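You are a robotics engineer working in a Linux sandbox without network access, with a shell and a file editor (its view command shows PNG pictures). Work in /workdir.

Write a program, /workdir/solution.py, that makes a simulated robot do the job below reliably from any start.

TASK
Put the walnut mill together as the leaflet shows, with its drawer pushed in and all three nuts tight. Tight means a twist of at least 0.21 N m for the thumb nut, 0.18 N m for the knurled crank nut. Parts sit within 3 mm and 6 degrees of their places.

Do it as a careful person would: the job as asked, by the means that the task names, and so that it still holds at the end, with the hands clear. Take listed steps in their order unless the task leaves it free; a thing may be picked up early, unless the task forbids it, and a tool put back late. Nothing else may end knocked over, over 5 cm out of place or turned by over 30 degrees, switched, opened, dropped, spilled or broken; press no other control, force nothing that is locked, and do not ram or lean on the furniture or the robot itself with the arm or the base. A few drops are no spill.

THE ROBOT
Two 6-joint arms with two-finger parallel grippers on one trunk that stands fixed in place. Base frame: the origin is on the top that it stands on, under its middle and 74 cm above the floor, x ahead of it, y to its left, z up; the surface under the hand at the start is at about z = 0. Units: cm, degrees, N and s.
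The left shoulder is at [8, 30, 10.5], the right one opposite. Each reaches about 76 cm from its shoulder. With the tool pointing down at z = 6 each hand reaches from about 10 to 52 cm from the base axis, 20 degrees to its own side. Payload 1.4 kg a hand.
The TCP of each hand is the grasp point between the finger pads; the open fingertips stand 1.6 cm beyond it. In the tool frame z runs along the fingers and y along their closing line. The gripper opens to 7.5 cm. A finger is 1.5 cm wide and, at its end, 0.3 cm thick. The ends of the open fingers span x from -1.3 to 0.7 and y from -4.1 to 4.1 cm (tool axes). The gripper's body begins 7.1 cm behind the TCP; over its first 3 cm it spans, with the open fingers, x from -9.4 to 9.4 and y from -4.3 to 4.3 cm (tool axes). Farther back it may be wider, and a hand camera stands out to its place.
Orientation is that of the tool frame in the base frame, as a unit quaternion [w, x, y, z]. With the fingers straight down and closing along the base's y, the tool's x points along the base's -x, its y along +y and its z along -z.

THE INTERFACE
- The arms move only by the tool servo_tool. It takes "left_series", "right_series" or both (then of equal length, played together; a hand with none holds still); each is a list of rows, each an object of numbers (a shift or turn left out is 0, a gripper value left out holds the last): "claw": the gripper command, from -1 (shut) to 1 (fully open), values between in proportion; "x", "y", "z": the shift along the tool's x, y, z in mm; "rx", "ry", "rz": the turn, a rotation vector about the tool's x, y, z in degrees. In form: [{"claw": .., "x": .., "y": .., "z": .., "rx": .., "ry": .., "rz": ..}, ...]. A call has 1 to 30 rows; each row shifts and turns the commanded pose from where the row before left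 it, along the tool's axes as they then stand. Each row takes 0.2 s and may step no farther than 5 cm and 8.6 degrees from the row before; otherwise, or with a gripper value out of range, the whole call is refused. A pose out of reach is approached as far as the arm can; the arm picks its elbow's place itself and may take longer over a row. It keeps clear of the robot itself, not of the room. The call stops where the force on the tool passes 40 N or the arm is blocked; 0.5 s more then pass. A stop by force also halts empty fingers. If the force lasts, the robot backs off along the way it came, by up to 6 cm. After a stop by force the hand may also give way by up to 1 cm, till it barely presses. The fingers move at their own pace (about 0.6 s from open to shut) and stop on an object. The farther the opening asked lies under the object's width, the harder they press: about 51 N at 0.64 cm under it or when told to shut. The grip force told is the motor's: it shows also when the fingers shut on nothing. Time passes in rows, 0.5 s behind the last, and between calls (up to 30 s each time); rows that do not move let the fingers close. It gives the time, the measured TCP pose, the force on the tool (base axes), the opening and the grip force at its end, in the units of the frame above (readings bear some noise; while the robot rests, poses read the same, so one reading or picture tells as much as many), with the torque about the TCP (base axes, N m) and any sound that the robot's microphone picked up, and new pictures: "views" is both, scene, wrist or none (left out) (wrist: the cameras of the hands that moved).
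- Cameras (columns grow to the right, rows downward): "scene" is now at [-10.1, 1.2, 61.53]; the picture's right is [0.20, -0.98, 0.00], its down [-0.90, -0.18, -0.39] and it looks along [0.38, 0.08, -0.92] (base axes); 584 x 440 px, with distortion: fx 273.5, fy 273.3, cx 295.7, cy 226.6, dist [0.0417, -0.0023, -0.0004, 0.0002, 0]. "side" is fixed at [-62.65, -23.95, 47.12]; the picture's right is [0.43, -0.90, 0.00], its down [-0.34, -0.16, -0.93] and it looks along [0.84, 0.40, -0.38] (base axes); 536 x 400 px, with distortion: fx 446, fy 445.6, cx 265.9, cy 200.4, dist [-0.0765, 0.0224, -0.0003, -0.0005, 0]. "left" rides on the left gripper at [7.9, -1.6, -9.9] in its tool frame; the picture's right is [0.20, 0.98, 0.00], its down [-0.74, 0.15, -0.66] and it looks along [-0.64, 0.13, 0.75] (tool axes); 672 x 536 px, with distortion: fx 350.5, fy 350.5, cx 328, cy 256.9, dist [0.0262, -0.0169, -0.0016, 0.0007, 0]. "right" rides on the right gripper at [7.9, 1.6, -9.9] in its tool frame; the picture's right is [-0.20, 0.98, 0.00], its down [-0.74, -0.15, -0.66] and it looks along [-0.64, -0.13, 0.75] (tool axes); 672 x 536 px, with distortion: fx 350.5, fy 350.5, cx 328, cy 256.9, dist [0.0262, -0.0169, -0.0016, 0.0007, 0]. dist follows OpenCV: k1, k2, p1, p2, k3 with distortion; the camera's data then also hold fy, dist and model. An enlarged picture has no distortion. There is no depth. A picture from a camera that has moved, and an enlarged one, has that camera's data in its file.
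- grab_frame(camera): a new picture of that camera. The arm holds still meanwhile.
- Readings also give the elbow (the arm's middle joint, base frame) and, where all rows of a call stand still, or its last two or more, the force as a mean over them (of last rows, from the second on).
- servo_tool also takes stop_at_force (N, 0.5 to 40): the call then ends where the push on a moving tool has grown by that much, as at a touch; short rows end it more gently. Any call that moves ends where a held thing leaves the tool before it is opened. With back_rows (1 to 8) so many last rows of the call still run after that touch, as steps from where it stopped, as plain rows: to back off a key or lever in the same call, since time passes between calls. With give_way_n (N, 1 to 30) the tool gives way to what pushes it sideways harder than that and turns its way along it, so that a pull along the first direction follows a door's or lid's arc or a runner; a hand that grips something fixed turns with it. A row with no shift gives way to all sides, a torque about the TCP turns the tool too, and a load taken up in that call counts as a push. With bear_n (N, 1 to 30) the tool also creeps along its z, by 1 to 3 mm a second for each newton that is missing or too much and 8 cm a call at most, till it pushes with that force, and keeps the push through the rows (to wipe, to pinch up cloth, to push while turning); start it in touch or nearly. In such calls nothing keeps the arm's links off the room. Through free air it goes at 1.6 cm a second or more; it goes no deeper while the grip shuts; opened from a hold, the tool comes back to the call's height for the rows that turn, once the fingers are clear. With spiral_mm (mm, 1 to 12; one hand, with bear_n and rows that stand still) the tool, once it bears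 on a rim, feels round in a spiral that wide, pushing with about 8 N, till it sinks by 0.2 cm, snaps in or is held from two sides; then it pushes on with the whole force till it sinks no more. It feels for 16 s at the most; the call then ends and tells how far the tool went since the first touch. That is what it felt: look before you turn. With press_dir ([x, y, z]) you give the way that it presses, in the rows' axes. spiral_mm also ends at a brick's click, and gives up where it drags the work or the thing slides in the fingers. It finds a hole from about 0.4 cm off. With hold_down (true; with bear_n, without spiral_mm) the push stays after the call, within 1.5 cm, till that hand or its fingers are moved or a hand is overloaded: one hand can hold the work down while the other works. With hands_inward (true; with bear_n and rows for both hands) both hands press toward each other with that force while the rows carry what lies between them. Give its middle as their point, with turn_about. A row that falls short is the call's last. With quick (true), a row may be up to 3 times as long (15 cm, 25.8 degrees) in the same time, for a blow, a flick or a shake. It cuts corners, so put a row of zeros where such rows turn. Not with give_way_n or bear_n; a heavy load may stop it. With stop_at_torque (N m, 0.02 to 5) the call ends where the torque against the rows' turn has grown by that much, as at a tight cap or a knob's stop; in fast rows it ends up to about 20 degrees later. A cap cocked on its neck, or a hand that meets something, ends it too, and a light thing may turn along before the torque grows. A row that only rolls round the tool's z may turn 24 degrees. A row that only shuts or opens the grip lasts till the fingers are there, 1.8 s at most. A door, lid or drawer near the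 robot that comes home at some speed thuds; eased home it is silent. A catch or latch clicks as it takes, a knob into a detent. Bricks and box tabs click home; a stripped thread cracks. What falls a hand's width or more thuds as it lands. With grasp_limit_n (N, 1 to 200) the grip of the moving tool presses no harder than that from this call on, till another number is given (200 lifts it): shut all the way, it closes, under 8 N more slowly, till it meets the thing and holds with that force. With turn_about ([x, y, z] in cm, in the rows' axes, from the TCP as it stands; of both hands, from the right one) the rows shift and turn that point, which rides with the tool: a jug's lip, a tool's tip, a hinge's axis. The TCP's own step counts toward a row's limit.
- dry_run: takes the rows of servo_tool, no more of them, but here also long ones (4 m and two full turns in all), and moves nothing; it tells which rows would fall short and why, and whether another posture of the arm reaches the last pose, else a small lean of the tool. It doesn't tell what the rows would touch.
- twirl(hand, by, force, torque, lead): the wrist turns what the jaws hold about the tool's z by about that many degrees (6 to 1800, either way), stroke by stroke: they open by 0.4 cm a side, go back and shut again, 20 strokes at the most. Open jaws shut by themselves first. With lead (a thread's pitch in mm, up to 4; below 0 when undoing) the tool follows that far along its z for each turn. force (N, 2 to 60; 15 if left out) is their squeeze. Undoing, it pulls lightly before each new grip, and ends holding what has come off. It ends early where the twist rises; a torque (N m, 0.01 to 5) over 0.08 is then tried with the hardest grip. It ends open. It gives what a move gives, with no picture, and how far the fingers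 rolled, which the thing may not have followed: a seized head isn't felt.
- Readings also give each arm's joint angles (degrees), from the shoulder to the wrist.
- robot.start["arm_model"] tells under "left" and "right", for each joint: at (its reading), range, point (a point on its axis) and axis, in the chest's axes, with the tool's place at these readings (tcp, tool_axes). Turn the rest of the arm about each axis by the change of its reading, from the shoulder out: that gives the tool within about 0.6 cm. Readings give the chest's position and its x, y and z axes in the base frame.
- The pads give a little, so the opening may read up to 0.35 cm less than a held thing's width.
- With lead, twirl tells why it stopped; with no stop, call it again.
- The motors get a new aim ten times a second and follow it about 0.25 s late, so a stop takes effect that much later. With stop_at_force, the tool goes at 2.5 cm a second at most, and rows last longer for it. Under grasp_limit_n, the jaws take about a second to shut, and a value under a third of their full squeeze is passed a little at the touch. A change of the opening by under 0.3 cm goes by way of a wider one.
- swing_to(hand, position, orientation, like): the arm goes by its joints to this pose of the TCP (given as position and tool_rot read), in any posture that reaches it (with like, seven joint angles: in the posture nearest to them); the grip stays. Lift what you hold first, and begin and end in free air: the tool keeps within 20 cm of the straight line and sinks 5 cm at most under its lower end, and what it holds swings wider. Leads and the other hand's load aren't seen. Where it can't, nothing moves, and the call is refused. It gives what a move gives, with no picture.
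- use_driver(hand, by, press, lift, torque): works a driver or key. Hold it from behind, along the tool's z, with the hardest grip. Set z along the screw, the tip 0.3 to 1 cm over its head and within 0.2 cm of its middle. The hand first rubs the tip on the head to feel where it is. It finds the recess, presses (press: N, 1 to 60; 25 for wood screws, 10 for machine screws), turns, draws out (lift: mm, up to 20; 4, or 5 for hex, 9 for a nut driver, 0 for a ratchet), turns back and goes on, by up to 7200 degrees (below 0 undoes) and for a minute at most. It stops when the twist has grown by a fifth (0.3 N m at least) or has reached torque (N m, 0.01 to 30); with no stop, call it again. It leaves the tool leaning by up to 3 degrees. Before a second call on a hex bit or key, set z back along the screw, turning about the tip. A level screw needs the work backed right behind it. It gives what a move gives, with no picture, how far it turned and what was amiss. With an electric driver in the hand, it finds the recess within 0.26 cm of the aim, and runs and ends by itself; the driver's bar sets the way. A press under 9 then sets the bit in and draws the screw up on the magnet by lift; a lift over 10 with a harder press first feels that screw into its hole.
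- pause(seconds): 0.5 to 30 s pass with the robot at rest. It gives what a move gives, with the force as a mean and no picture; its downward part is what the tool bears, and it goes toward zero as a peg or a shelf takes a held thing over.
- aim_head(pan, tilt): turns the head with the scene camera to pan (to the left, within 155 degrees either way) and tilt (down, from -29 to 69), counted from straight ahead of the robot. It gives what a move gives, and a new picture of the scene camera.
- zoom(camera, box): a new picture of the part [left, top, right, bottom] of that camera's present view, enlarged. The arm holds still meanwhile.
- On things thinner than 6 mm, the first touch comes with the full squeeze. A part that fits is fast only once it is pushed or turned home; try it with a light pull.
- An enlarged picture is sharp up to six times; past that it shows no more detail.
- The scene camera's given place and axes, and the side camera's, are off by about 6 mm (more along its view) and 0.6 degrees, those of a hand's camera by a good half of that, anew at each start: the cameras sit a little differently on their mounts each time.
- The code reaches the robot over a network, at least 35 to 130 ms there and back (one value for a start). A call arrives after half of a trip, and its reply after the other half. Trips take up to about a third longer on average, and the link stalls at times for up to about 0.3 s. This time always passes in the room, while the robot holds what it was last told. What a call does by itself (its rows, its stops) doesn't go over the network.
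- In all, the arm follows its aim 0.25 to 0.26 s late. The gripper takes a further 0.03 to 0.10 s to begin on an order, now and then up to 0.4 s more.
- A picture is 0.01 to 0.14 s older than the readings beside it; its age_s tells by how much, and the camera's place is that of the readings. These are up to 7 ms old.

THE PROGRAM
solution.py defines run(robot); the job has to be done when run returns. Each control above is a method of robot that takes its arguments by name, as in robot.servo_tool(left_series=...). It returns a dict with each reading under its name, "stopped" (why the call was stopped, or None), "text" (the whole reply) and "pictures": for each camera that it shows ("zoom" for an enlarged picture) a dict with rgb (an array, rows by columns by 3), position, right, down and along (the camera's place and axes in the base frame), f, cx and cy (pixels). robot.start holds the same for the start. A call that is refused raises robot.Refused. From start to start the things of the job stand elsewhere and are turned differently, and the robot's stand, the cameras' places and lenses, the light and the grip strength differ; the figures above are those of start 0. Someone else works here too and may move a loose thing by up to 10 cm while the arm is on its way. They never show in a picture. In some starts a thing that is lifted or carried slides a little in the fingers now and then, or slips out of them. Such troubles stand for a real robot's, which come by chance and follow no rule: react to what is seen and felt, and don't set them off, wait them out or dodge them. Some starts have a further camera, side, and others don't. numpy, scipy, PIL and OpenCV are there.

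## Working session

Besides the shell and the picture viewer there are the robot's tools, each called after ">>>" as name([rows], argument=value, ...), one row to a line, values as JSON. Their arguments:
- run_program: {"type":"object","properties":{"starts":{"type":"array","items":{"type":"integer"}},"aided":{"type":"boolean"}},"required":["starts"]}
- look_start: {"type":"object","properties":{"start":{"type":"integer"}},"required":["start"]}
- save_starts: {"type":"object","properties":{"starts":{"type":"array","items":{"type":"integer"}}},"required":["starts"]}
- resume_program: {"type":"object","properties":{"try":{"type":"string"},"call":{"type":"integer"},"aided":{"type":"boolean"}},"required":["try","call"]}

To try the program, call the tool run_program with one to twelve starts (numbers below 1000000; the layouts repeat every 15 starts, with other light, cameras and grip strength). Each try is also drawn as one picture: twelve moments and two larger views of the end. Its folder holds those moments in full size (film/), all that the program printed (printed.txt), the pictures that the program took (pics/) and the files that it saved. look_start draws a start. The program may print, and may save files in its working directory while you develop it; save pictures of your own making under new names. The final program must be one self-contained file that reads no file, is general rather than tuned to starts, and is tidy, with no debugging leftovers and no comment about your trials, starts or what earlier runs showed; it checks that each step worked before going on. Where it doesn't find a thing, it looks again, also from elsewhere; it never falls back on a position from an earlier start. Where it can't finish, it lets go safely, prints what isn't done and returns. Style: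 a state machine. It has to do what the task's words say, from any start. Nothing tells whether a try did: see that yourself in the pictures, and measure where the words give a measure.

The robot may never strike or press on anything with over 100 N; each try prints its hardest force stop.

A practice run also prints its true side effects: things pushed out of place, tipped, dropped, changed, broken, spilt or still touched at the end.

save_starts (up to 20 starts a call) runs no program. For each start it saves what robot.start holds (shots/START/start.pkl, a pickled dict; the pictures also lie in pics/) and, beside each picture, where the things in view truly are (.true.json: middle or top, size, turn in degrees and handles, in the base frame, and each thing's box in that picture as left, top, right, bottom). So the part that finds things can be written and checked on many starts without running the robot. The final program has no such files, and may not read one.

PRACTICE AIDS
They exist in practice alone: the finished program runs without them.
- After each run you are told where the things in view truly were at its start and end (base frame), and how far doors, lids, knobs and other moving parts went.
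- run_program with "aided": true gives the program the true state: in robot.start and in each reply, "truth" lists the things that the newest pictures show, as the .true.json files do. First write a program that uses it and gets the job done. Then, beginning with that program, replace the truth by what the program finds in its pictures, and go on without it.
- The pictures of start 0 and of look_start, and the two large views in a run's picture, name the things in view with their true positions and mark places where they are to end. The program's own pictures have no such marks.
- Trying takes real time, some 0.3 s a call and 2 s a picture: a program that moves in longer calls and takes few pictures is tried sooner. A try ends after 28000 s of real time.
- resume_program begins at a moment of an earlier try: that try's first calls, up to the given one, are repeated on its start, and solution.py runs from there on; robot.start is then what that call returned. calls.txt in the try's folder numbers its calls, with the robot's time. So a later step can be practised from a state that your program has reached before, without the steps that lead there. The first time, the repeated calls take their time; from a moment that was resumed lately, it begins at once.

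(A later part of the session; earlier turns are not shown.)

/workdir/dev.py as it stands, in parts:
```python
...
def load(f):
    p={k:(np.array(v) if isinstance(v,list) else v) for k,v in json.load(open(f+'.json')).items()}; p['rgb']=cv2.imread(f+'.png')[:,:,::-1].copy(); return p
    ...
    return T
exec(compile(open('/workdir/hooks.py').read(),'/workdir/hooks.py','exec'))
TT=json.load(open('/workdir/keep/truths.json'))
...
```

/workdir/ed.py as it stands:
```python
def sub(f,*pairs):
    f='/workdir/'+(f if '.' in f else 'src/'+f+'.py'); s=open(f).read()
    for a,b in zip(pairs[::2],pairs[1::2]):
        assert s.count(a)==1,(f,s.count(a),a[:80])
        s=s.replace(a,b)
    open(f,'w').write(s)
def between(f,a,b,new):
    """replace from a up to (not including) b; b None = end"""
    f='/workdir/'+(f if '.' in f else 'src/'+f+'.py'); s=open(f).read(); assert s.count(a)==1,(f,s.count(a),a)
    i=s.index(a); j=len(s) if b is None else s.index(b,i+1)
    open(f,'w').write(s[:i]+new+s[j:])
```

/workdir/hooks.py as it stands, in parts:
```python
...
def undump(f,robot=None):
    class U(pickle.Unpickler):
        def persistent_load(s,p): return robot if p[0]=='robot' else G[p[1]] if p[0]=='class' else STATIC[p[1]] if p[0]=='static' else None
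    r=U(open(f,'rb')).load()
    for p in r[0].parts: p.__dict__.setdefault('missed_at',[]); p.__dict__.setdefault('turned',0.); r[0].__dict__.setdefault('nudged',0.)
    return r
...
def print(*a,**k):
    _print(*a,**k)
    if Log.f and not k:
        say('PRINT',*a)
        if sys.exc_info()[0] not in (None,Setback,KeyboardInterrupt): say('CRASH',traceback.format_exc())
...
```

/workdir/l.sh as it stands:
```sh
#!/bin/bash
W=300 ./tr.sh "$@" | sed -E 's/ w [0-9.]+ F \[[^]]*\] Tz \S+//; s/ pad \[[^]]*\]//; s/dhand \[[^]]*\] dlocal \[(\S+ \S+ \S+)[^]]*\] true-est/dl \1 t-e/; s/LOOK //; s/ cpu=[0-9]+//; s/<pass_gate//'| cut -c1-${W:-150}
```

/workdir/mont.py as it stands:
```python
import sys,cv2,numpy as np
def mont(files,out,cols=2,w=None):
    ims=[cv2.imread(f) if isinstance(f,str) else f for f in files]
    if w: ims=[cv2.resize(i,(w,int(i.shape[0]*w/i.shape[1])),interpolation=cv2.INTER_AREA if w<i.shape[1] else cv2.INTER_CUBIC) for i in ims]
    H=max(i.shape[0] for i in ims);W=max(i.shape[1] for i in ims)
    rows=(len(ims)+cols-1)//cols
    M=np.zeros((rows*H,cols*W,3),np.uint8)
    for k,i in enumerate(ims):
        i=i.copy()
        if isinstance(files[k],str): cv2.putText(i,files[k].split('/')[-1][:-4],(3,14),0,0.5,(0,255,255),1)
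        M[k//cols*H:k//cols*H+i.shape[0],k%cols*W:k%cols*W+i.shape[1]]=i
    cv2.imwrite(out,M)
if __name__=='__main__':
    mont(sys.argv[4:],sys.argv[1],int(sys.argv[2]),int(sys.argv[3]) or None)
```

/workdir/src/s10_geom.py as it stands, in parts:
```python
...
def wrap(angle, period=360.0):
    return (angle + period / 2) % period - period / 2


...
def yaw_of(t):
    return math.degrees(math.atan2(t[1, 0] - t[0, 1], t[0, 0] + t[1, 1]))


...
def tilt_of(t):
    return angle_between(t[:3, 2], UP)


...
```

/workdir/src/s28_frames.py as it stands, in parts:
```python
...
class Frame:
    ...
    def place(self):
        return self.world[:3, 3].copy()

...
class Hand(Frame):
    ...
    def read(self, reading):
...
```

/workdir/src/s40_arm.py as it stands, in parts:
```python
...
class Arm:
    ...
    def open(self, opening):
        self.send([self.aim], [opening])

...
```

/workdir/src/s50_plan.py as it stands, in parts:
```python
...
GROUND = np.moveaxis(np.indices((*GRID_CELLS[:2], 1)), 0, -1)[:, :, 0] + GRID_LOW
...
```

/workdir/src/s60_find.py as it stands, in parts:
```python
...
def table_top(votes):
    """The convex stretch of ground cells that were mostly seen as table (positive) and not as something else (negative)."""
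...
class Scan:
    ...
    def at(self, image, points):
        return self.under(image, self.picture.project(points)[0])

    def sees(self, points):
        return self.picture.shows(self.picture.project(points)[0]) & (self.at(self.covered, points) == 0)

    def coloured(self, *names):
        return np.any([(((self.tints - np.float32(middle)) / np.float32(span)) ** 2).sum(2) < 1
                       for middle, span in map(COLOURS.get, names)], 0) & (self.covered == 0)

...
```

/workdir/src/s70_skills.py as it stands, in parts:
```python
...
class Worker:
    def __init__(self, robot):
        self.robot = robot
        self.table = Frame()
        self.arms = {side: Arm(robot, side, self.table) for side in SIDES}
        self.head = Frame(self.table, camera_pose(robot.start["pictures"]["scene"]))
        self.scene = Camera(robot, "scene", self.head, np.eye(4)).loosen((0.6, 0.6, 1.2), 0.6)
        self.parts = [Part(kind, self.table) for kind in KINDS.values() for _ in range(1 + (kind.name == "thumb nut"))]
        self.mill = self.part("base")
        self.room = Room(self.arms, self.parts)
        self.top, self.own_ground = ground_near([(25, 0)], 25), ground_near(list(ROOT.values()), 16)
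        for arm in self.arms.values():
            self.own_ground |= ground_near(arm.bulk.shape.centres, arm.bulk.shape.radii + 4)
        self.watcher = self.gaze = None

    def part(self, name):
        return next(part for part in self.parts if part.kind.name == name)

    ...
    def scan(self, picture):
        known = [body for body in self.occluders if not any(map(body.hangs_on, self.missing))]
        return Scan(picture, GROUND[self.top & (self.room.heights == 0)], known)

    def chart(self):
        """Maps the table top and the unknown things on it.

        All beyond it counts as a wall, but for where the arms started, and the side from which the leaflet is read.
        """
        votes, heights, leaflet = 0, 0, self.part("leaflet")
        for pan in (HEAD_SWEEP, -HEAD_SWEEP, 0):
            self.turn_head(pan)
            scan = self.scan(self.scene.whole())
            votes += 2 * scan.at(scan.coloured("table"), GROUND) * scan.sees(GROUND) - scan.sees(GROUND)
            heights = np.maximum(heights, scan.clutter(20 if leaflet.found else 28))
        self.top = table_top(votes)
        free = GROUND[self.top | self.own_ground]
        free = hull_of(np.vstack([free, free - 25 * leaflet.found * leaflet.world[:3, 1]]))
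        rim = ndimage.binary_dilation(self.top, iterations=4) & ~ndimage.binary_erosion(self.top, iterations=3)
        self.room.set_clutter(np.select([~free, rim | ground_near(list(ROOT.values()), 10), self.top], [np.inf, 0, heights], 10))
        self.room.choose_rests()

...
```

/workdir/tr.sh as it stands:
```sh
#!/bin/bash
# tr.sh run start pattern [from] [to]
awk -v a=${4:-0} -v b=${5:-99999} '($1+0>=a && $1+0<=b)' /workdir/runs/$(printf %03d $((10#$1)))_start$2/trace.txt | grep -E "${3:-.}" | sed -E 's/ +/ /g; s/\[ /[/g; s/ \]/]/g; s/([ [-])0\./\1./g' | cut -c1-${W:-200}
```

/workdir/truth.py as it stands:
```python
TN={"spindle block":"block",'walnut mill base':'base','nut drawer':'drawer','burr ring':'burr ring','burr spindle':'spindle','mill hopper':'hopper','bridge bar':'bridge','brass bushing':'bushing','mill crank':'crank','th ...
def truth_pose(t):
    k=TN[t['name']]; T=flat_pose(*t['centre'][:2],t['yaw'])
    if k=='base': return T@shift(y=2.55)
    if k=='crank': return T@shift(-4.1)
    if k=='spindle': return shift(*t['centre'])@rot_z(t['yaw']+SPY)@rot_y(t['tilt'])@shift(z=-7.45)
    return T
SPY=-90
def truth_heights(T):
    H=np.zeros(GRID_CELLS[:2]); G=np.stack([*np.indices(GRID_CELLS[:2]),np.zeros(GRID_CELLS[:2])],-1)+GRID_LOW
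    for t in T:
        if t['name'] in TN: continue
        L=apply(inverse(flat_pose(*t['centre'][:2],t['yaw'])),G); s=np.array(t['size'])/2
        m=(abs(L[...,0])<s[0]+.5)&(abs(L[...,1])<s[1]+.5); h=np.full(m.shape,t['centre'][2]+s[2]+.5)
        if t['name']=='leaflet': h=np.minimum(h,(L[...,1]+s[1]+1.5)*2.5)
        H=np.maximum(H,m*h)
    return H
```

View /tmp/m.jpg

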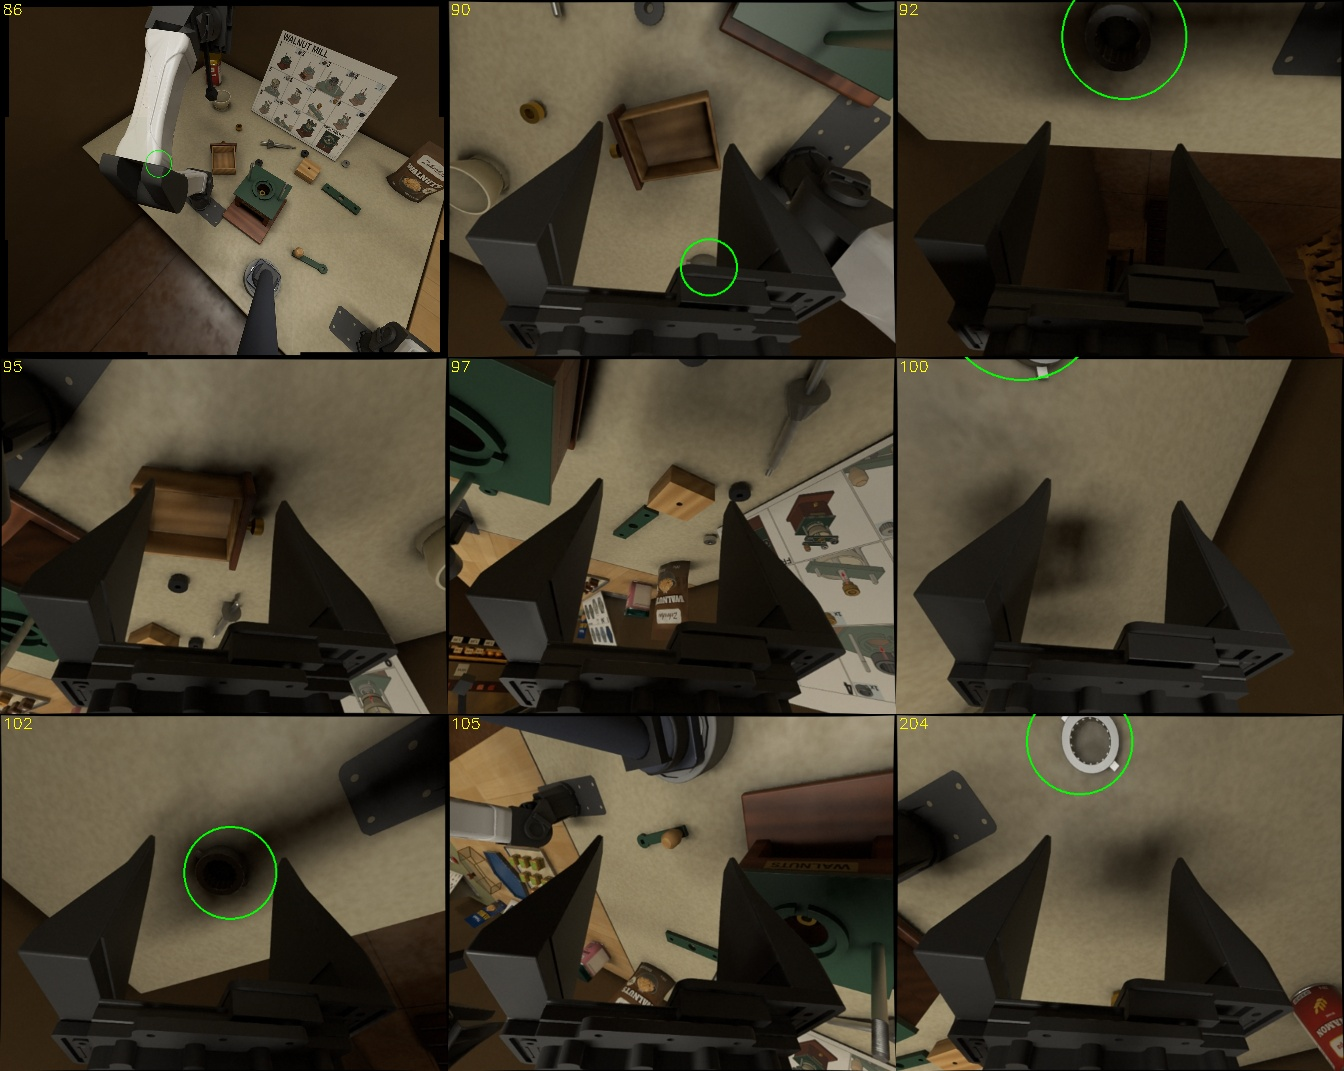

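```bash
cd /workdir; cat > /tmp/e.py <<'E'
from ed import *
sub('s70_skills',
'''        votes, heights, leaflet = 0, 0, self.part("leaflet")
''','''        heights, leaflet = 0, self.part("leaflet")
''',
'''            votes += 2 * scan.at(scan.coloured("table"), GROUND) * scan.sees(GROUND) - scan.sees(GROUND)
''','''            self.table_votes += np.where(scan.at(scan.coloured("table"), GROUND), 1, -1) * scan.sees(GROUND)
''','table_top(votes)','table_top(self.table_votes)',
'''        self.watcher = self.gaze = None
''','''        self.table_votes = np.zeros(self.top.shape, int)
        self.watcher = self.gaze = None
''')
sub('hooks.py',"r[0].__dict__.setdefault('nudged',0.)","r[0].__dict__.setdefault('nudged',0.); r[0].__dict__.setdefault('table_votes',0)")
E
PYTHONPATH=. python3 /tmp/e.py; W=140 ./l.sh 32 45 'LOOK|STATE|PRINT|pass_gate|lower|!!' 1095 1235 | grep -v '^[0-9]* move'
```

```text
1097 True 1 crank n=0.78 base=0.82 .8/0.8/0.7 dl .05 .06 .01 t-e [-.06 -.81 .04] tilt 0/0.2
1100 True 1 crank n=0.81 base=0.58 .5/0.8 dl .02 .03 . t-e [-.04 -.78 .04] tilt 0/0.3
1105 True 1 crank n=0.83 .0/0.8 dl -.01 .02 .01 t-e [-.1 -.81 .01] tilt 1/1.3
1105 STATE insert crank nut t=2703 
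1109 True 4 base=0.63 .6/0.6 dl -.01 -.03 . t-e [-.34 -.68 -.04] tilt 0/0.1
1113 True 4 crank n=0.00 .0/0.0/0.0/0.0 dl -.01 -. -.01 t-e [-.34 -.79 -.09] tilt 1/1.4
1127 press l 11 lag [.2 -.63 .66] off [.2 -1.33 1.63] rot [-1.57 -.65 -.33]
1129 press l 6 lag [.22 -.66 .88] off [.22 -1.36 1.62] rot [-1.87 -1.25 -.65]
1133 True 13 crank n=0.00 .0/0.0/0.0 dl -.15 -.12 -.01 t-e [-.43 -.79 .84] tilt 1/3.6
1137 True 10 crank n=0.00 .0/0.0/0.0 dl .19 .11 .03 t-e [-.35 -.83 .82] tilt 3/3.0
1141 True 10 crank n=0.00 .0/0.0/0.0 dl -.05 . -.01 t-e [-.28 -.74 .7] tilt 2/1.2
1145 True 10 crank n=0.00 .0/0.0/0.0 dl .03 -.03 .01 t-e [-.57 -.75 .3] tilt 2/0.9
1151 press l 6 lag [.25 -.13 .53] off [.35 -1.22 1.64] rot [-.72 -1.47 -.01]
1153 press l 5 lag [.25 -.14 .76] off [.34 -1.23 1.63] rot [-1.09 -1.36 -.07]
1160 press l 6 lag [.21 -.06 .5] off [.09 -1.23 1.61] rot [-.28 -1.13 1.87]
1162 press l 5 lag [.21 -.05 .7] off [.09 -1.22 1.56] rot [-.76 -1.33 1.56]
1166 True 10 crank n=0.00 .0/0.0/0.0 dl .06 .06 -. t-e [-.37 -.72 .73] tilt 1/1.8
1172 press l 7 lag [.11 -.05 .74] off [-.11 -1.15 1.79] rot [-1.09 -.45 1.88]
1174 press l 5 lag [.19 -.05 .73] off [-.03 -1.15 1.53] rot [-.97 -.28 2.17]
1179 press l 7 lag [.17 -.12 .57] off [-.01 -1.07 1.57] rot [-.01 -.73 2.96]
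1181 press l 5 lag [.21 -.09 .79] off [.04 -1.04 1.55] rot [-.67 -1.55 2.3]
1185 True 13 crank n=0.00 .0/0.0/0.0 dl -.21 .03 -.04 t-e [-.45 -.52 .6] tilt 1/0.9
1189 True 13 crank n=0.00 .0/0.0/0.0 dl .15 -.05 .04 t-e [-.48 -.76 .54] tilt 1/1.5
1195 press l 6 lag [-.05 -.25 .65] off [.16 -1.1 1.68] rot [-.54 -.6 -3.72]
1197 press l 5 lag [.03 -.19 .86] off [.24 -1.03 1.65] rot [-.7 -.83 -3.79]
1204 press l 6 lag [.08 .01 .55] off [.2 -.99 1.66] rot [-.24 -.5 -2.02]
1206 press l 5 lag [.11 -.03 .78] off [.23 -1.04 1.66] rot [-.77 -.81 -2.3]
1210 True 13 crank n=0.00 .0/0.0/0.0 dl .08 . .01 t-e [-.43 -.76 .52] tilt 2/1.2
1211 press l 6 lag [-.01 -.01 .59] off [.12 -1. 1.71] rot [-.35 -.93 -2.74]
1213 press l 5 lag [-.1 -.13 .82] off [.02 -1.13 1.69] rot [-.72 -.82 -3.16]
1219 press l 6 lag [.14 -.1 .51] off [.15 -.9 1.67] rot [-.69 -.6 -.72]
1221 press l 5 lag [.16 -.1 .73] off [.18 -.91 1.65] rot [-.71 -1.29 -.84]
1221 PRINT insert: the crank nut does not go on
1221 STATE recover crank nut t=3219 
1221 STATE unload crank nut t=3219 
1226 True 7 crank n=0.00 .0/0.0/0.0/0.0 dl -.07 .05 -.04 t-e [-.45 -.66 .63] tilt 3/2.4
1229 STATE set_down crank nut t=3249 
1231 PRINT set_down: the left arm was stopped on its way
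1231 STATE recover crank nut t=3260 
1231 STATE unload crank nut t=3260 
1235 True 4 crank n=0.76 .4/0.7/0.8 dl -.52 .03 -. t-e [-.61 -.1 .33] tilt 21/20.3
1235 STATE set_down crank nut t=3264 
```

```bash
cd /workdir; cat v.py; python3 v.py 32 45 1105 1113 1133 1226
```

```text
import cv2,numpy as np,sys,glob
L='/workdir/runs/%03d_start%s/look/'%(int(sys.argv[1]),sys.argv[2])
ims=[cv2.imread(L+'%04d.jpg'%int(f)) for f in sys.argv[3:]]; w=max(i.shape[1] for i in ims)
cv2.imwrite('/tmp/m.jpg',np.vstack([np.pad(i,((0,0),(0,w-i.shape[1]),(0,0))) for i in ims]))
```

View /tmp/m.jpg

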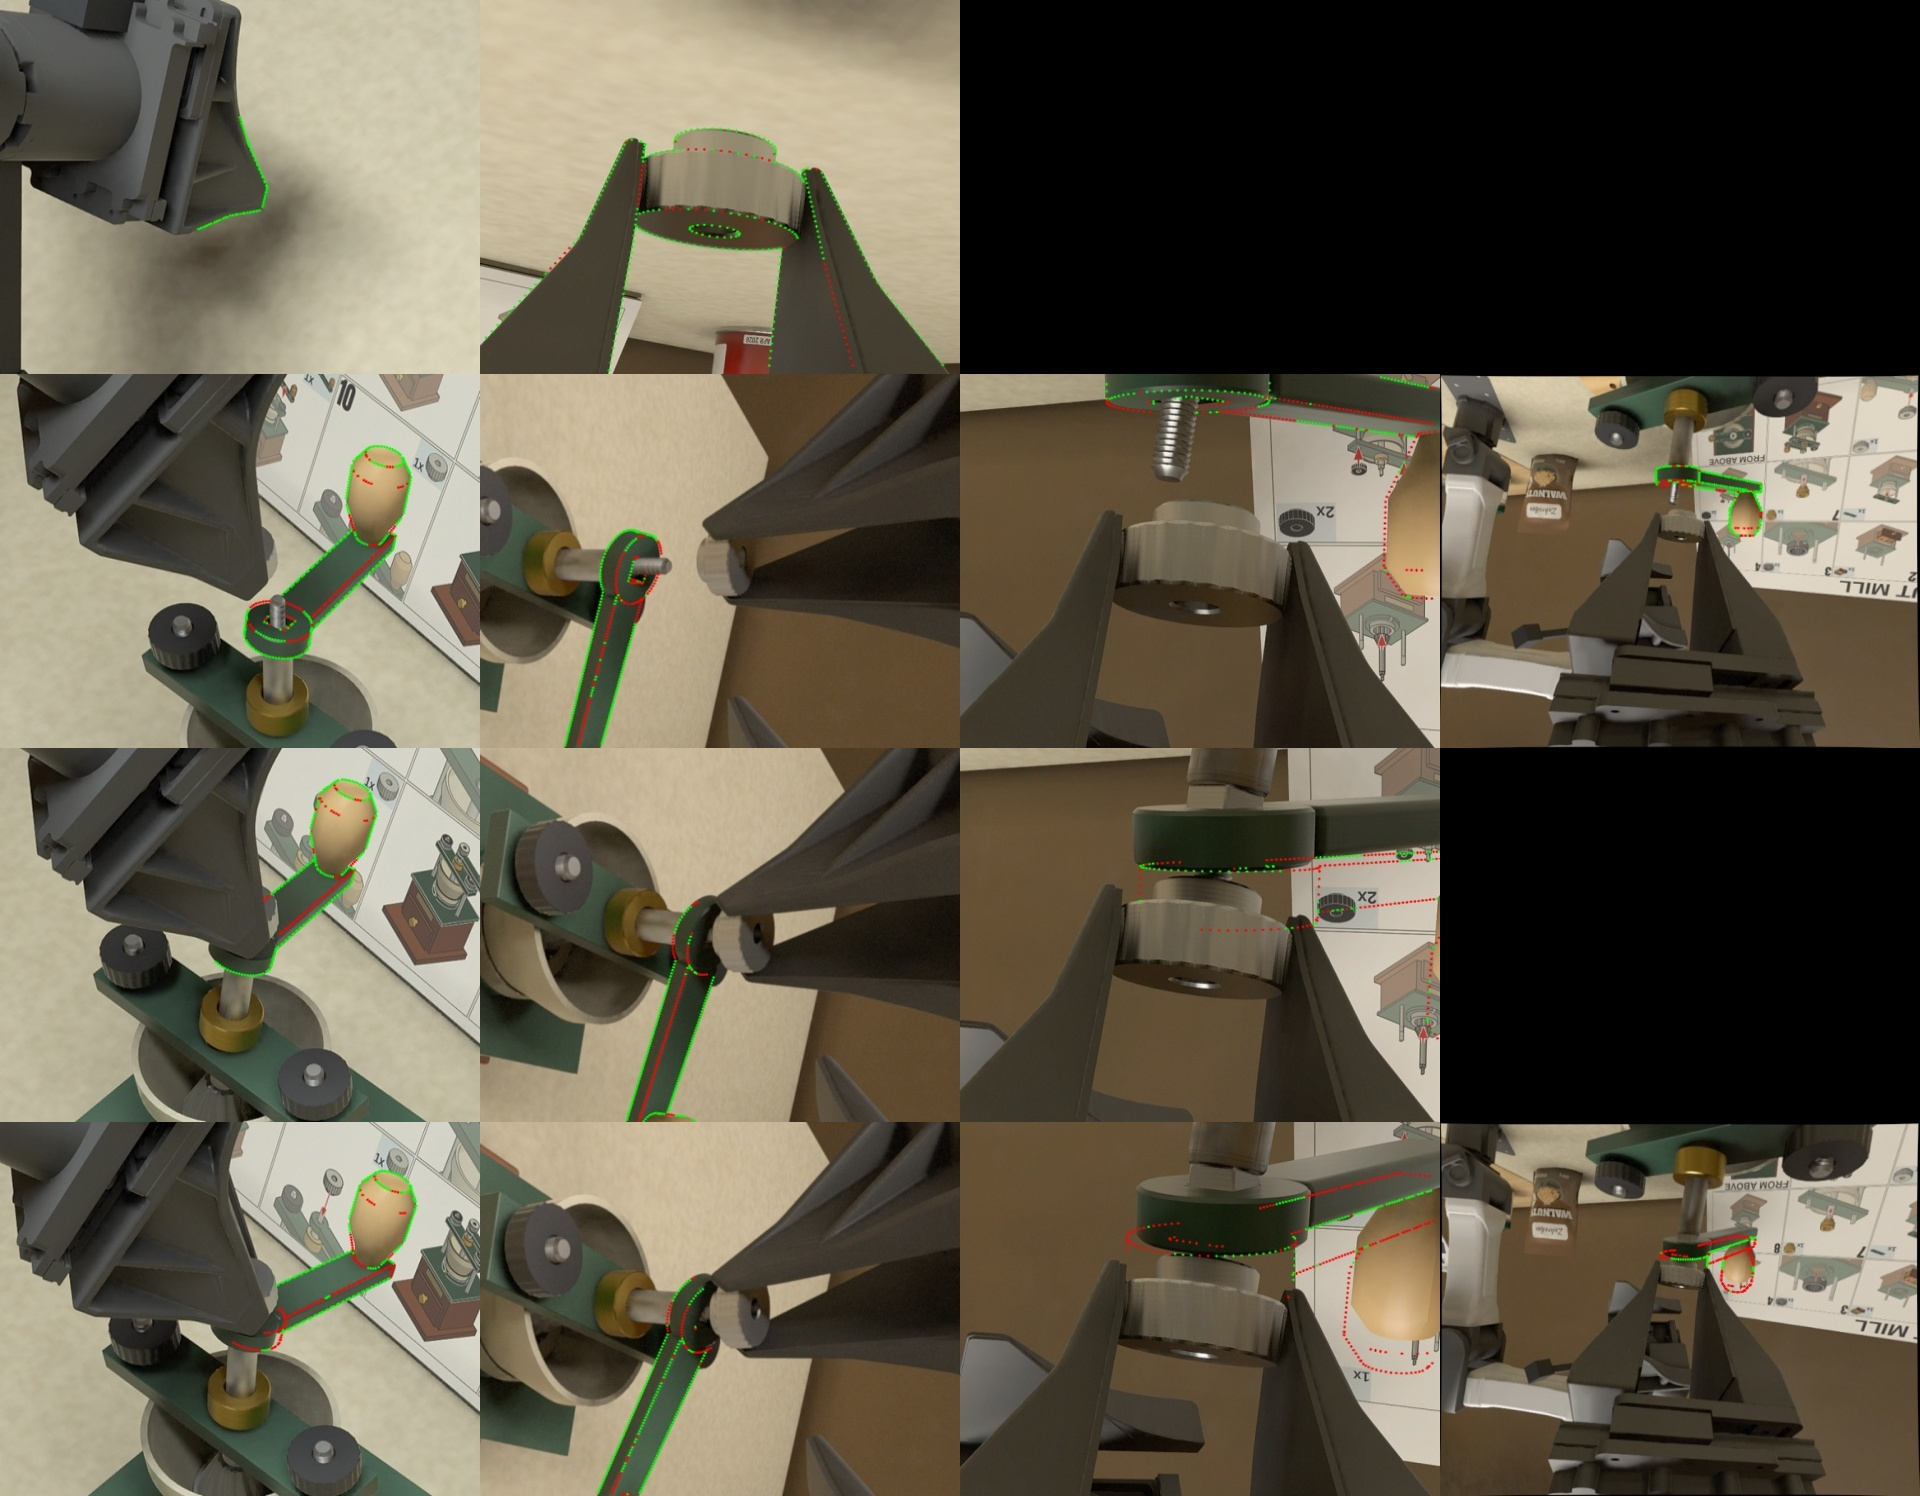

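```bash
cd /workdir; grep -E "STATE|PRINT" runs/032_start45/trace.txt | awk '$1>780' | cut -c1-150; python3 hist.py 32 45 'crank$' 800 1400 0.25 | cut -c1-100 | tail -50; python3 hist.py 32 45 'spindle' 800 1400 0.15 | cut -c1-100 | tail -20; cat hist.py
```

```text
858 STATE advance thumb nut t=2227 cpu=243 
858 STATE choose thumb nut t=2227 cpu=243 
858 STATE screw thumb nut t=2227 cpu=243 
918 STATE advance thumb nut t=2336 cpu=247 
918 STATE choose crank t=2336 cpu=247 
918 STATE fetch crank t=2343 cpu=254 crank right cost 6.0 final True w 2.52 pad [ 8.25 -0.    3.  ] q [122. -28. 152.  33.  40.  56.] -> [ 53.  -6.  9
935 STATE insert crank t=2370 cpu=257 
967 PRINT insert: the crank does not sit right
967 STATE recover crank t=2445 cpu=265 
967 STATE survey crank t=2445 cpu=265 
979 STATE search crank t=2461 cpu=268 
985 STATE choose crank t=2470 cpu=268 
985 STATE fetch crank t=2477 cpu=275 crank right cost 2.8 final True w 2.6 pad [ 0.   -0.    0.92] q [56.  2. 98. 27.  3. 24.] -> [63. 13. 79. 46. 19.
996 STATE insert crank t=2498 cpu=278 
1030 PRINT insert: the crank does not sit right
1030 STATE recover crank t=2570 cpu=287 
1030 STATE survey crank t=2570 cpu=287 
1042 STATE search crank t=2587 cpu=290 
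1048 STATE choose crank t=2594 cpu=290 
1048 STATE fetch crank t=2599 cpu=294 crank left cost 3.9 final True w 2.6 pad [-0.   -0.    0.92] q [-21.  -7. 101.  59.  48.  49.] -> [-60. -30. 131
1060 STATE insert crank t=2621 cpu=297 
1092 STATE choose crank t=2682 cpu=303 
1092 STATE advance crank t=2682 cpu=303 
1092 STATE choose crank nut t=2682 cpu=303 
1092 STATE fetch crank nut t=2683 cpu=304 crank nut left cost 5.0 final True w 2.54 pad [-0.   0.   1.1] q [ 26. -19. 150.  21.  30.  44.] -> [-31.  -
1105 STATE insert crank nut t=2703 cpu=306 
1221 PRINT insert: the crank nut does not go on
1221 STATE recover crank nut t=3219 cpu=332 
1221 STATE unload crank nut t=3219 cpu=332 
1229 STATE set_down crank nut t=3249 cpu=335 
1231 PRINT set_down: the left arm was stopped on its way
1231 STATE recover crank nut t=3260 cpu=335 
1231 STATE unload crank nut t=3260 cpu=335 
1235 STATE set_down crank nut t=3264 cpu=336 
1237 PRINT set_down: the left arm was stopped on its way
1237 STATE recover crank nut t=3271 cpu=336 
1237 STATE unload crank nut t=3271 cpu=336 
1241 STATE set_down crank nut t=3276 cpu=337 
1256 STATE recover crank nut t=3299 cpu=339 
1256 STATE survey crank nut t=3299 cpu=339 
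1269 STATE search crank nut t=3316 cpu=343 
1275 STATE choose crank nut t=3323 cpu=343 
1275 STATE fetch crank nut t=3326 cpu=346 crank nut right cost 6.7 final True w 2.54 pad [-0.   0.   1.1] q [ 51.  -9. 145.  22. -40. -57.] -> [ 50.  
1287 STATE insert crank nut t=3344 cpu=348 
1392 STATE choose crank nut t=3656 cpu=362 
1392 STATE screw crank nut t=3657 cpu=363 
1529 STATE advance crank nut t=4195 cpu=370 
1529 STATE check_drawer drawer t=4195 cpu=370 
1531 STATE choose drawer t=4198 cpu=371 
1531 STATE advance drawer t=4198 cpu=371 
1531 STATE choose drawer t=4198 cpu=371 
1531 STATE withdraw drawer t=4198 cpu=371 
1533 STATE report drawer t=4203 cpu=371 
1533 PRINT until 12 4203

800:[30.6  8.3 14.1] y57 t0; 800:[26.5 -9.5  1.5] y-135 t0; 801:[30.6  8.3 14.1] y57 t0; 801:[26.5 -
import sys,pickle,numpy as np
np.set_printoptions(precision=2,suppress=True)
L=pickle.load(open('/workdir/runs/%03d_start%s/log.pkl'%(int(sys.argv[1]),sys.argv[2]),'rb'))
name=sys.argv[3]; a,b=int(sys.argv[4]),int(sys.argv[5]); tol=float(sys.argv[6]) if len(sys.argv)>6 else .15
last=None; o=[]
for n,nm,kw,r in L:
    if not a<=n<=b: continue
    for t in r.get('truth') or []:
        if name in t['name']:
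            v=np.r_[t['centre'],t['yaw']/20,t['tilt']/10]
            if last is None or abs(v-last).max()>tol: o.append(f"{n}:{np.array(t['centre'])} y{t['yaw']:.0f} t{t['tilt']:.0f}"); last=v
print('; '.join(o))
```

```bash
cd /workdir; sed -i "s/if name in t\['name'\]/if __import__('re').search(name,t['name'])/" hist.py; python3 -c "
import json;print({t['name'] for t in json.load(open('keep/truths.json'))[0]})"; python3 hist.py 32 45 '^crank( |$)(?!nut)' 935 1400 0.25; python3 hist.py 32 45 '^spindle' 935 1400 0.15|cut -c1-600;  W=140 ./l.sh 32 45 'LOOK|STATE|PRINT|!!' 935 1092; python3 v.py 32 45 967 1030 1092
```

```text
{'bridge bar', 'mill hopper', 'cinnamon tin', 'nut drawer', 'bag of walnuts', 'burr spindle', 'burr ring', 'knurled crank nut', 'spindle block', 'brass bushing', 'thumb nut', 'mill crank', 'walnut mill base', 'leaflet'}

935:[26.5 -9.5  1.5] y-135 t0
935 True 4 crank=0.61 .7/0.4 dl -.05 .07 . t-e [-.4 -.38 -.02] tilt 1/0.8
935 STATE insert crank t=2370 
939 True 1 base=0.84 .8/0.8 dl -.01 -.01 . t-e [-.27 -.71 -.04] tilt 0/0.1
943 True 1 crank=0.70 base=0.82 .8/0.8/0.4/0.6 dl .17 -.04 .08 t-e [-.26 -.67 -.15] tilt 0/1.0
948 True 1 crank=0.72 base=0.80 .8/0.7/0.4 dl .01 -.01 .02 t-e [-.27 -.68 -.16] tilt 0/0.4
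955 True 1 crank=0.82 base=0.79 .9/0.8/0.0 dl . -.01 .02 t-e [-.25 -.68 -.2] tilt 1/0.1
967 True 4 crank=0.62 .7/0.6/0.5/0.5 dl .18 .19 .39 t-e [-.3 -.63 -.18] tilt 19/18.5
967 PRINT insert: the crank does not sit right
967 STATE recover crank t=2445 
967 STATE survey crank t=2445 
979 STATE search crank t=2461 
985 STATE choose crank t=2470 
985 STATE fetch crank t=2477 crank right cost 2.8 final True w 2.6 q [56. 2. 98. 27. 3. 24.] -> [63. 13. 79. 46. 19. 20.]
988 True 1 crank=0.77 base=0.84 .8/0.7 dl -. -.02 .02 t-e [-.29 -.63 -.18] tilt 19/18.7
991 True 4 crank=0.66 .8/0.6 dl . .05 -.02 t-e [-.3 -.63 -.14] tilt 19/18.6
996 True 1 crank=0.74 base=0.78 .9/0.6 dl .09 .09 -.02 t-e [-.36 -.6 -.18] tilt 19/18.8
996 STATE insert crank t=2498 
1000 True 1 base=0.79 .8/0.8 dl -.02 . -. t-e [-.35 -.66 -.04] tilt 0/0.1
1003 True 7 crank=0.62 .7/0.6/0.6 dl .02 -.02 . t-e [-.36 -.69 -.06] tilt 1/0.9
1008 True 4 crank=0.62 .7/0.6/0.6 dl .02 -.01 . t-e [-.35 -.66 -.1] tilt 3/2.6
1018 True 7 crank=0.00 .0/0.0/0.0 dl . .01 -.01 t-e [-.35 -.61 -.07] tilt 3/2.3
1030 True 7 crank=0.70 .8/0.6/0.7 dl .32 .09 -.93 t-e [-.32 -.72 -.05] tilt 19/17.3
1030 PRINT insert: the crank does not sit right
1030 STATE recover crank t=2570 
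1030 STATE survey crank t=2570 
1042 STATE search crank t=2587 
1048 STATE choose crank t=2594 
1048 STATE fetch crank t=2599 crank left cost 3.9 final True w 2.6 q [-21. -7. 101. 59. 48. 49.] -> [-60. -30. 131. 17. -43. -17.]
1052 True 1 crank=0.70 base=0.82 .8/0.6/0.7 dl .01 -.01 .02 t-e [-.31 -.71 -.09] tilt 19/17.4
1055 True 1 crank=0.81 base=0.80 .8/0.8 dl -. .01 -.01 t-e [-.33 -.71 -.06] tilt 19/17.7
1060 True 1 crank=0.82 base=0.81 .8/0.8 dl -.01 -.02 -.04 t-e [-.39 -.64 -.1] tilt 20/18.7
1060 STATE insert crank t=2621 
1064 True 1 base=0.77 .7/0.8 dl -.01 -.01 -. t-e [-.34 -.7 -.04] tilt 0/0.1
1068 True 4 crank=0.00 .0/0.0/0.0/0.0 dl -.01 .01 -. t-e [-.46 -.77 -.15] tilt 4/4.4
1073 True 1 crank=0.82 .0/0.8/0.9 dl -. .02 . t-e [-.49 -.78 -.14] tilt 4/5.3
1081 True 1 crank=0.79 .7/0.8/0.8 dl . .01 -. t-e [-.49 -.84 -.09] tilt 5/5.4
1092 True 1 crank=0.79 base=0.74 .0/0.7/0.8/0.8 dl .05 .02 -.07 t-e [-.46 -.8 -.06] tilt 18/18.4
1092 STATE choose crank t=2682 
1092 STATE advance crank t=2682 
1092 STATE choose crank nut t=2682 
1092 STATE fetch crank nut t=2683 crank nut left cost 5.0 final True w 2.54 q [26. -19. 150. 21. 30. 44.] -> [-31. -9. 97. 60. 24. 33.]
```

View /tmp/m.jpg

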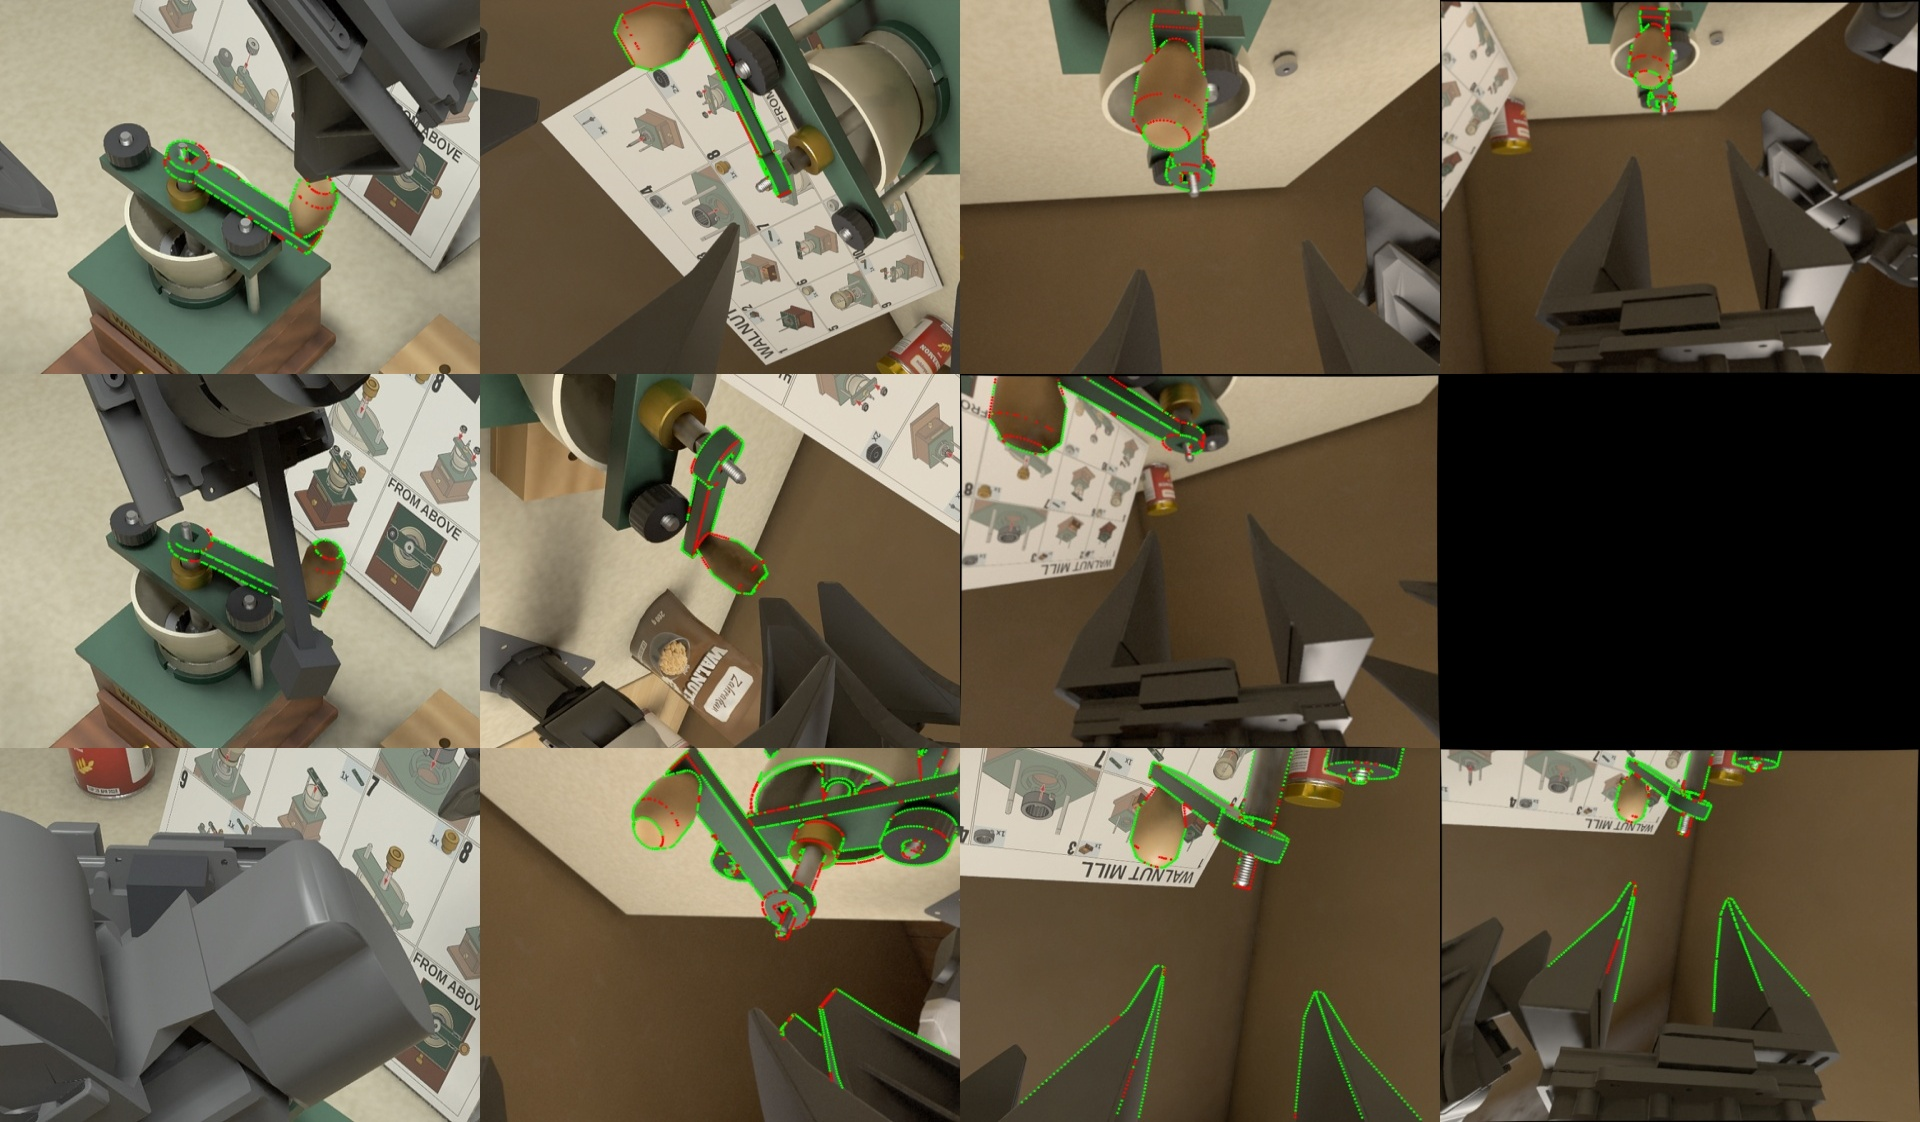

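```bash
cd /workdir; python3 hist.py 32 45 'mill crank' 955 1400 0.3 | sed 's/ \+/ /g'; python3 hist.py 32 45 'burr spindle' 935 1400 0.15|cut -c1-900;  python3 hist.py 32 45 'base' 935 1400 0.1|cut -c1-600; cat > /tmp/a.py <<'E'
exec(open('dev.py').read())
for d in sorted(glob.glob('runs/03[012]*')):
    T=open(d+'/trace.txt').read().split('\n'); L=pickle.load(open(d+'/log.pkl','rb'))
    st=[(int(l.split()[0]),l) for l in T if ' STATE ' in l]
    o=[]
    for (n,l),(m,_) in zip(st,st[1:]):
        if 'insert crank t' in l or 'insert crank nut' in l:
            tr=[r['truth'] for k,_,_,r in L if k<=m and r.get('truth') and any('mill crank'==t['name'] for t in r['truth'])][-1]
            t=[t for t in tr if t['name']=='mill crank'][0]
            f=glob.glob(f'{d}/ck/{m:04d}_*.pkl')[0]; s,_=undump(f); c=s.part('crank'); sp=s.part('spindle')
            o.append(f"{'nut' if 'nut' in l else 'crank'}({m-n}) z{t['centre'][2]} t{t['tilt']} est {c.place[2]-19.2:.2f}/{tilt_of(c.world):.0f} yaw {wrap(yaw_of(c.world)-yaw_of(sp.world),90):.0f} sp {tilt_of(sp.world):.1f}")
    print(d[5:],' | '.join(o))
E
python3 /tmp/a.py
```

```text
955:[28.5 4.9 22.5] y-122 t1; 958:[28.6 4.9 22. ] y-122 t1; 959:[28.1 5.1 21.5] y-125 t1; 962:[28.8 4. 20.9] y-120 t19; 993:[28.4 4.1 21. ] y-125 t19; 994:[28.4 4.1 25.3] y-125 t19; 997:[28.2 5.1 26.4] y-121 t1; 1004:[28.3 4.5 25.3] y-124 t2; 1005:[28.2 4.4 24.8] y-125 t3; 1010:[28.2 4.5 25.3] y-125 t4; 1013:[28.1 4.5 25. ] y-126 t3; 1014:[28.1 4.6 23.8] y-126 t3; 1015:[28.2 4.7 23.1] y-126 t3; 1019:[27.9 4.8 23.5] y-129 t4; 1023:[27.8 4.9 23.2] y-130 t3; 1024:[27.8 4.9 22.6] y-130 t3; 1025:[27.9 5. 22.3] y-130 t4; 1026:[29.4 3.8 20.8] y-112 t19; 1058:[29.3 4.1 24.8] y-111 t20; 1061:[33.5 5.3 27.6] y-40 t4; 1069:[34.2 5.7 26.6] y-23 t4; 1070:[34.1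 5.7 26.1] y-23 t4; 1074:[34.1 5.8 25.7] y-23 t5; 1077:[34. 5.8 25. ] y-23 t5; 1078:[34. 5.8 24.3] y-23 t5; 1085:[34.2 6. 23.7] y-22 t5; 1086:[34.3 6. 23.3] y-22 t4; 1087:[34.7 5.6 22.2] y-23 t18; 1114:[34.8 5.3 21.9] y-23 t22; 1160:[34.7 4.9 21.8] y-25 t23; 1167:[34.4 4.9 21.9] y-28 t22; 1190:[34.3 4.9 21.9] y-34 t21; 1197:[34.3 4.6 21.8] y-35 t22; 1227:[34. 5. 22.2] y-42 t18; 1230:[34.8 5.9 21.5] y-29 t18; 1356:[34. 5.2 20.5] y-41 t15
935:[30.6  8.3 14.1] y57 t0; 994:[30.6  8.2 15.2] y51 t3; 1025:[30.6  8.4 15.2] y52 t1; 1026:[30.6  8.2 14.1] y70 t1; 1058:[30.5  8.4 18.1] y71 t1; 1061:[30.6  8.3 16. ] y65 t6; 1114:[30.6  8.3 16. ] y64 t10; 1118:[30.5  8.3 16. ] y65 t12; 1152:[30.5  8.4 16. ] y62 t10; 1160:[30.5  8.3 16. ] y61 t12; 1168:[30.4  8.4 16. ] y59 t10; 1178:[30.5  8.3 16. ] y56 t10; 1191:[30.5  8.4 16. ] y54 t8; 1206:[30.5  8.3 16. ] y53 t10; 1214:[30.5  8.4 16. ] y52 t8; 1227:[30.5  8.4 16. ] y47 t4; 1230:[30.6  8.3 15.2] y60 t3; 1334:[30.5  8.2 15.2] y64 t3; 1355:[30.7  8.3 15.1] y62 t1; 1356:[30.6  8.2 14.1] y49 t1; 1387:[30.5  8.2 14.1] y46 t1
935:[28.7 10.   9.4] y-131 t0
030_start34 crank(26) z20.4 t15 est 0.38/15 yaw -16 sp 0.5 | nut(21) z20.5 t15 est 0.39/15 yaw -15 sp 1.2
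030_start35 crank(26) z20.9 t19 est 0.69/19 yaw -3 sp 0.3 | crank(26) z20.5 t18 est 0.34/17 yaw -7 sp 0.4 | nut(22) z20.5 t18 est 0.40/17 yaw -6 sp 0.9
030_start40 crank(33) z20.5 t16 est 0.32/15 yaw -14 sp 0.3 | nut(22) z20.5 t15 est 0.33/15 yaw -23 sp 0.9
030_start43 crank(34) z20.5 t15 est 0.29/15 yaw 16 sp 0.3 | nut(25) z20.4 t16 est 0.38/16 yaw 16 sp 0.5
031_start38 crank(27) z20.5 t16 est 0.24/14 yaw 5 sp 0.7 | nut(105) z20.5 t16 est 1.27/18 yaw 40 sp 1.0 | nut(78) z21.5 t24 est 2.06/13 yaw -28 sp 1.4 | nut(61) z22.4 t14 est 2.04/8 yaw -25 sp 1.9 | nut(27) z23.3 t3 est 2.07/19 yaw -34 sp 1.0 | nut(55) z21.5 t26 est 2.25/25 yaw -43 sp 10.9
031_start39 
031_start42 crank(27) z20.4 t16 est 0.40/16 yaw 11 sp 0.5 | nut(24) z20.4 t16 est 0.37/16 yaw 9 sp 1.2
031_start86 crank(27) z20.5 t15 est 0.43/15 yaw -10 sp 0.2 | nut(22) z20.5 t15 est 0.42/15 yaw -10 sp 0.7
032_start45 crank(32) z20.9 t19 est 0.69/18 yaw 3 sp 0.1 | crank(34) z20.8 t19 est 0.48/17 yaw 20 sp 2.6 | crank(32) z22.2 t18 est 2.16/18 yaw -2 sp 6.1 | nut(116) z21.8 t22 est 2.28/24 yaw -11 sp 9.4 | nut(105) z20.4 t16 est 0.31/15 yaw -18 sp 3.1
032_start46 crank(27) z20.5 t15 est 0.28/15 yaw 9 sp 0.4 | nut(26) z20.5 t15 est 0.32/15 yaw 9 sp 0.6
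032_start47 
032_start48 crank(2) z34.1 t17 est 13.85/17 yaw -34 sp 0.9
032_start51 crank(30) z20.5 t15 est 0.26/16 yaw 15 sp 0.4 | nut(24) z20.5 t15 est 0.36/16 yaw 15 sp 0.4
032_start53 
032_start54 crank(25) z20.4 t15 est 0.26/15 yaw 4 sp 0.2 | nut(26) z20.5 t15 est 0.30/15 yaw -0 sp 0.9
032_start59 crank(25) z20.4 t16 est 0.39/16 yaw 19 sp 0.4 | nut(24) z20.5 t15 est 0.41/15 yaw 22 sp 1.0
```

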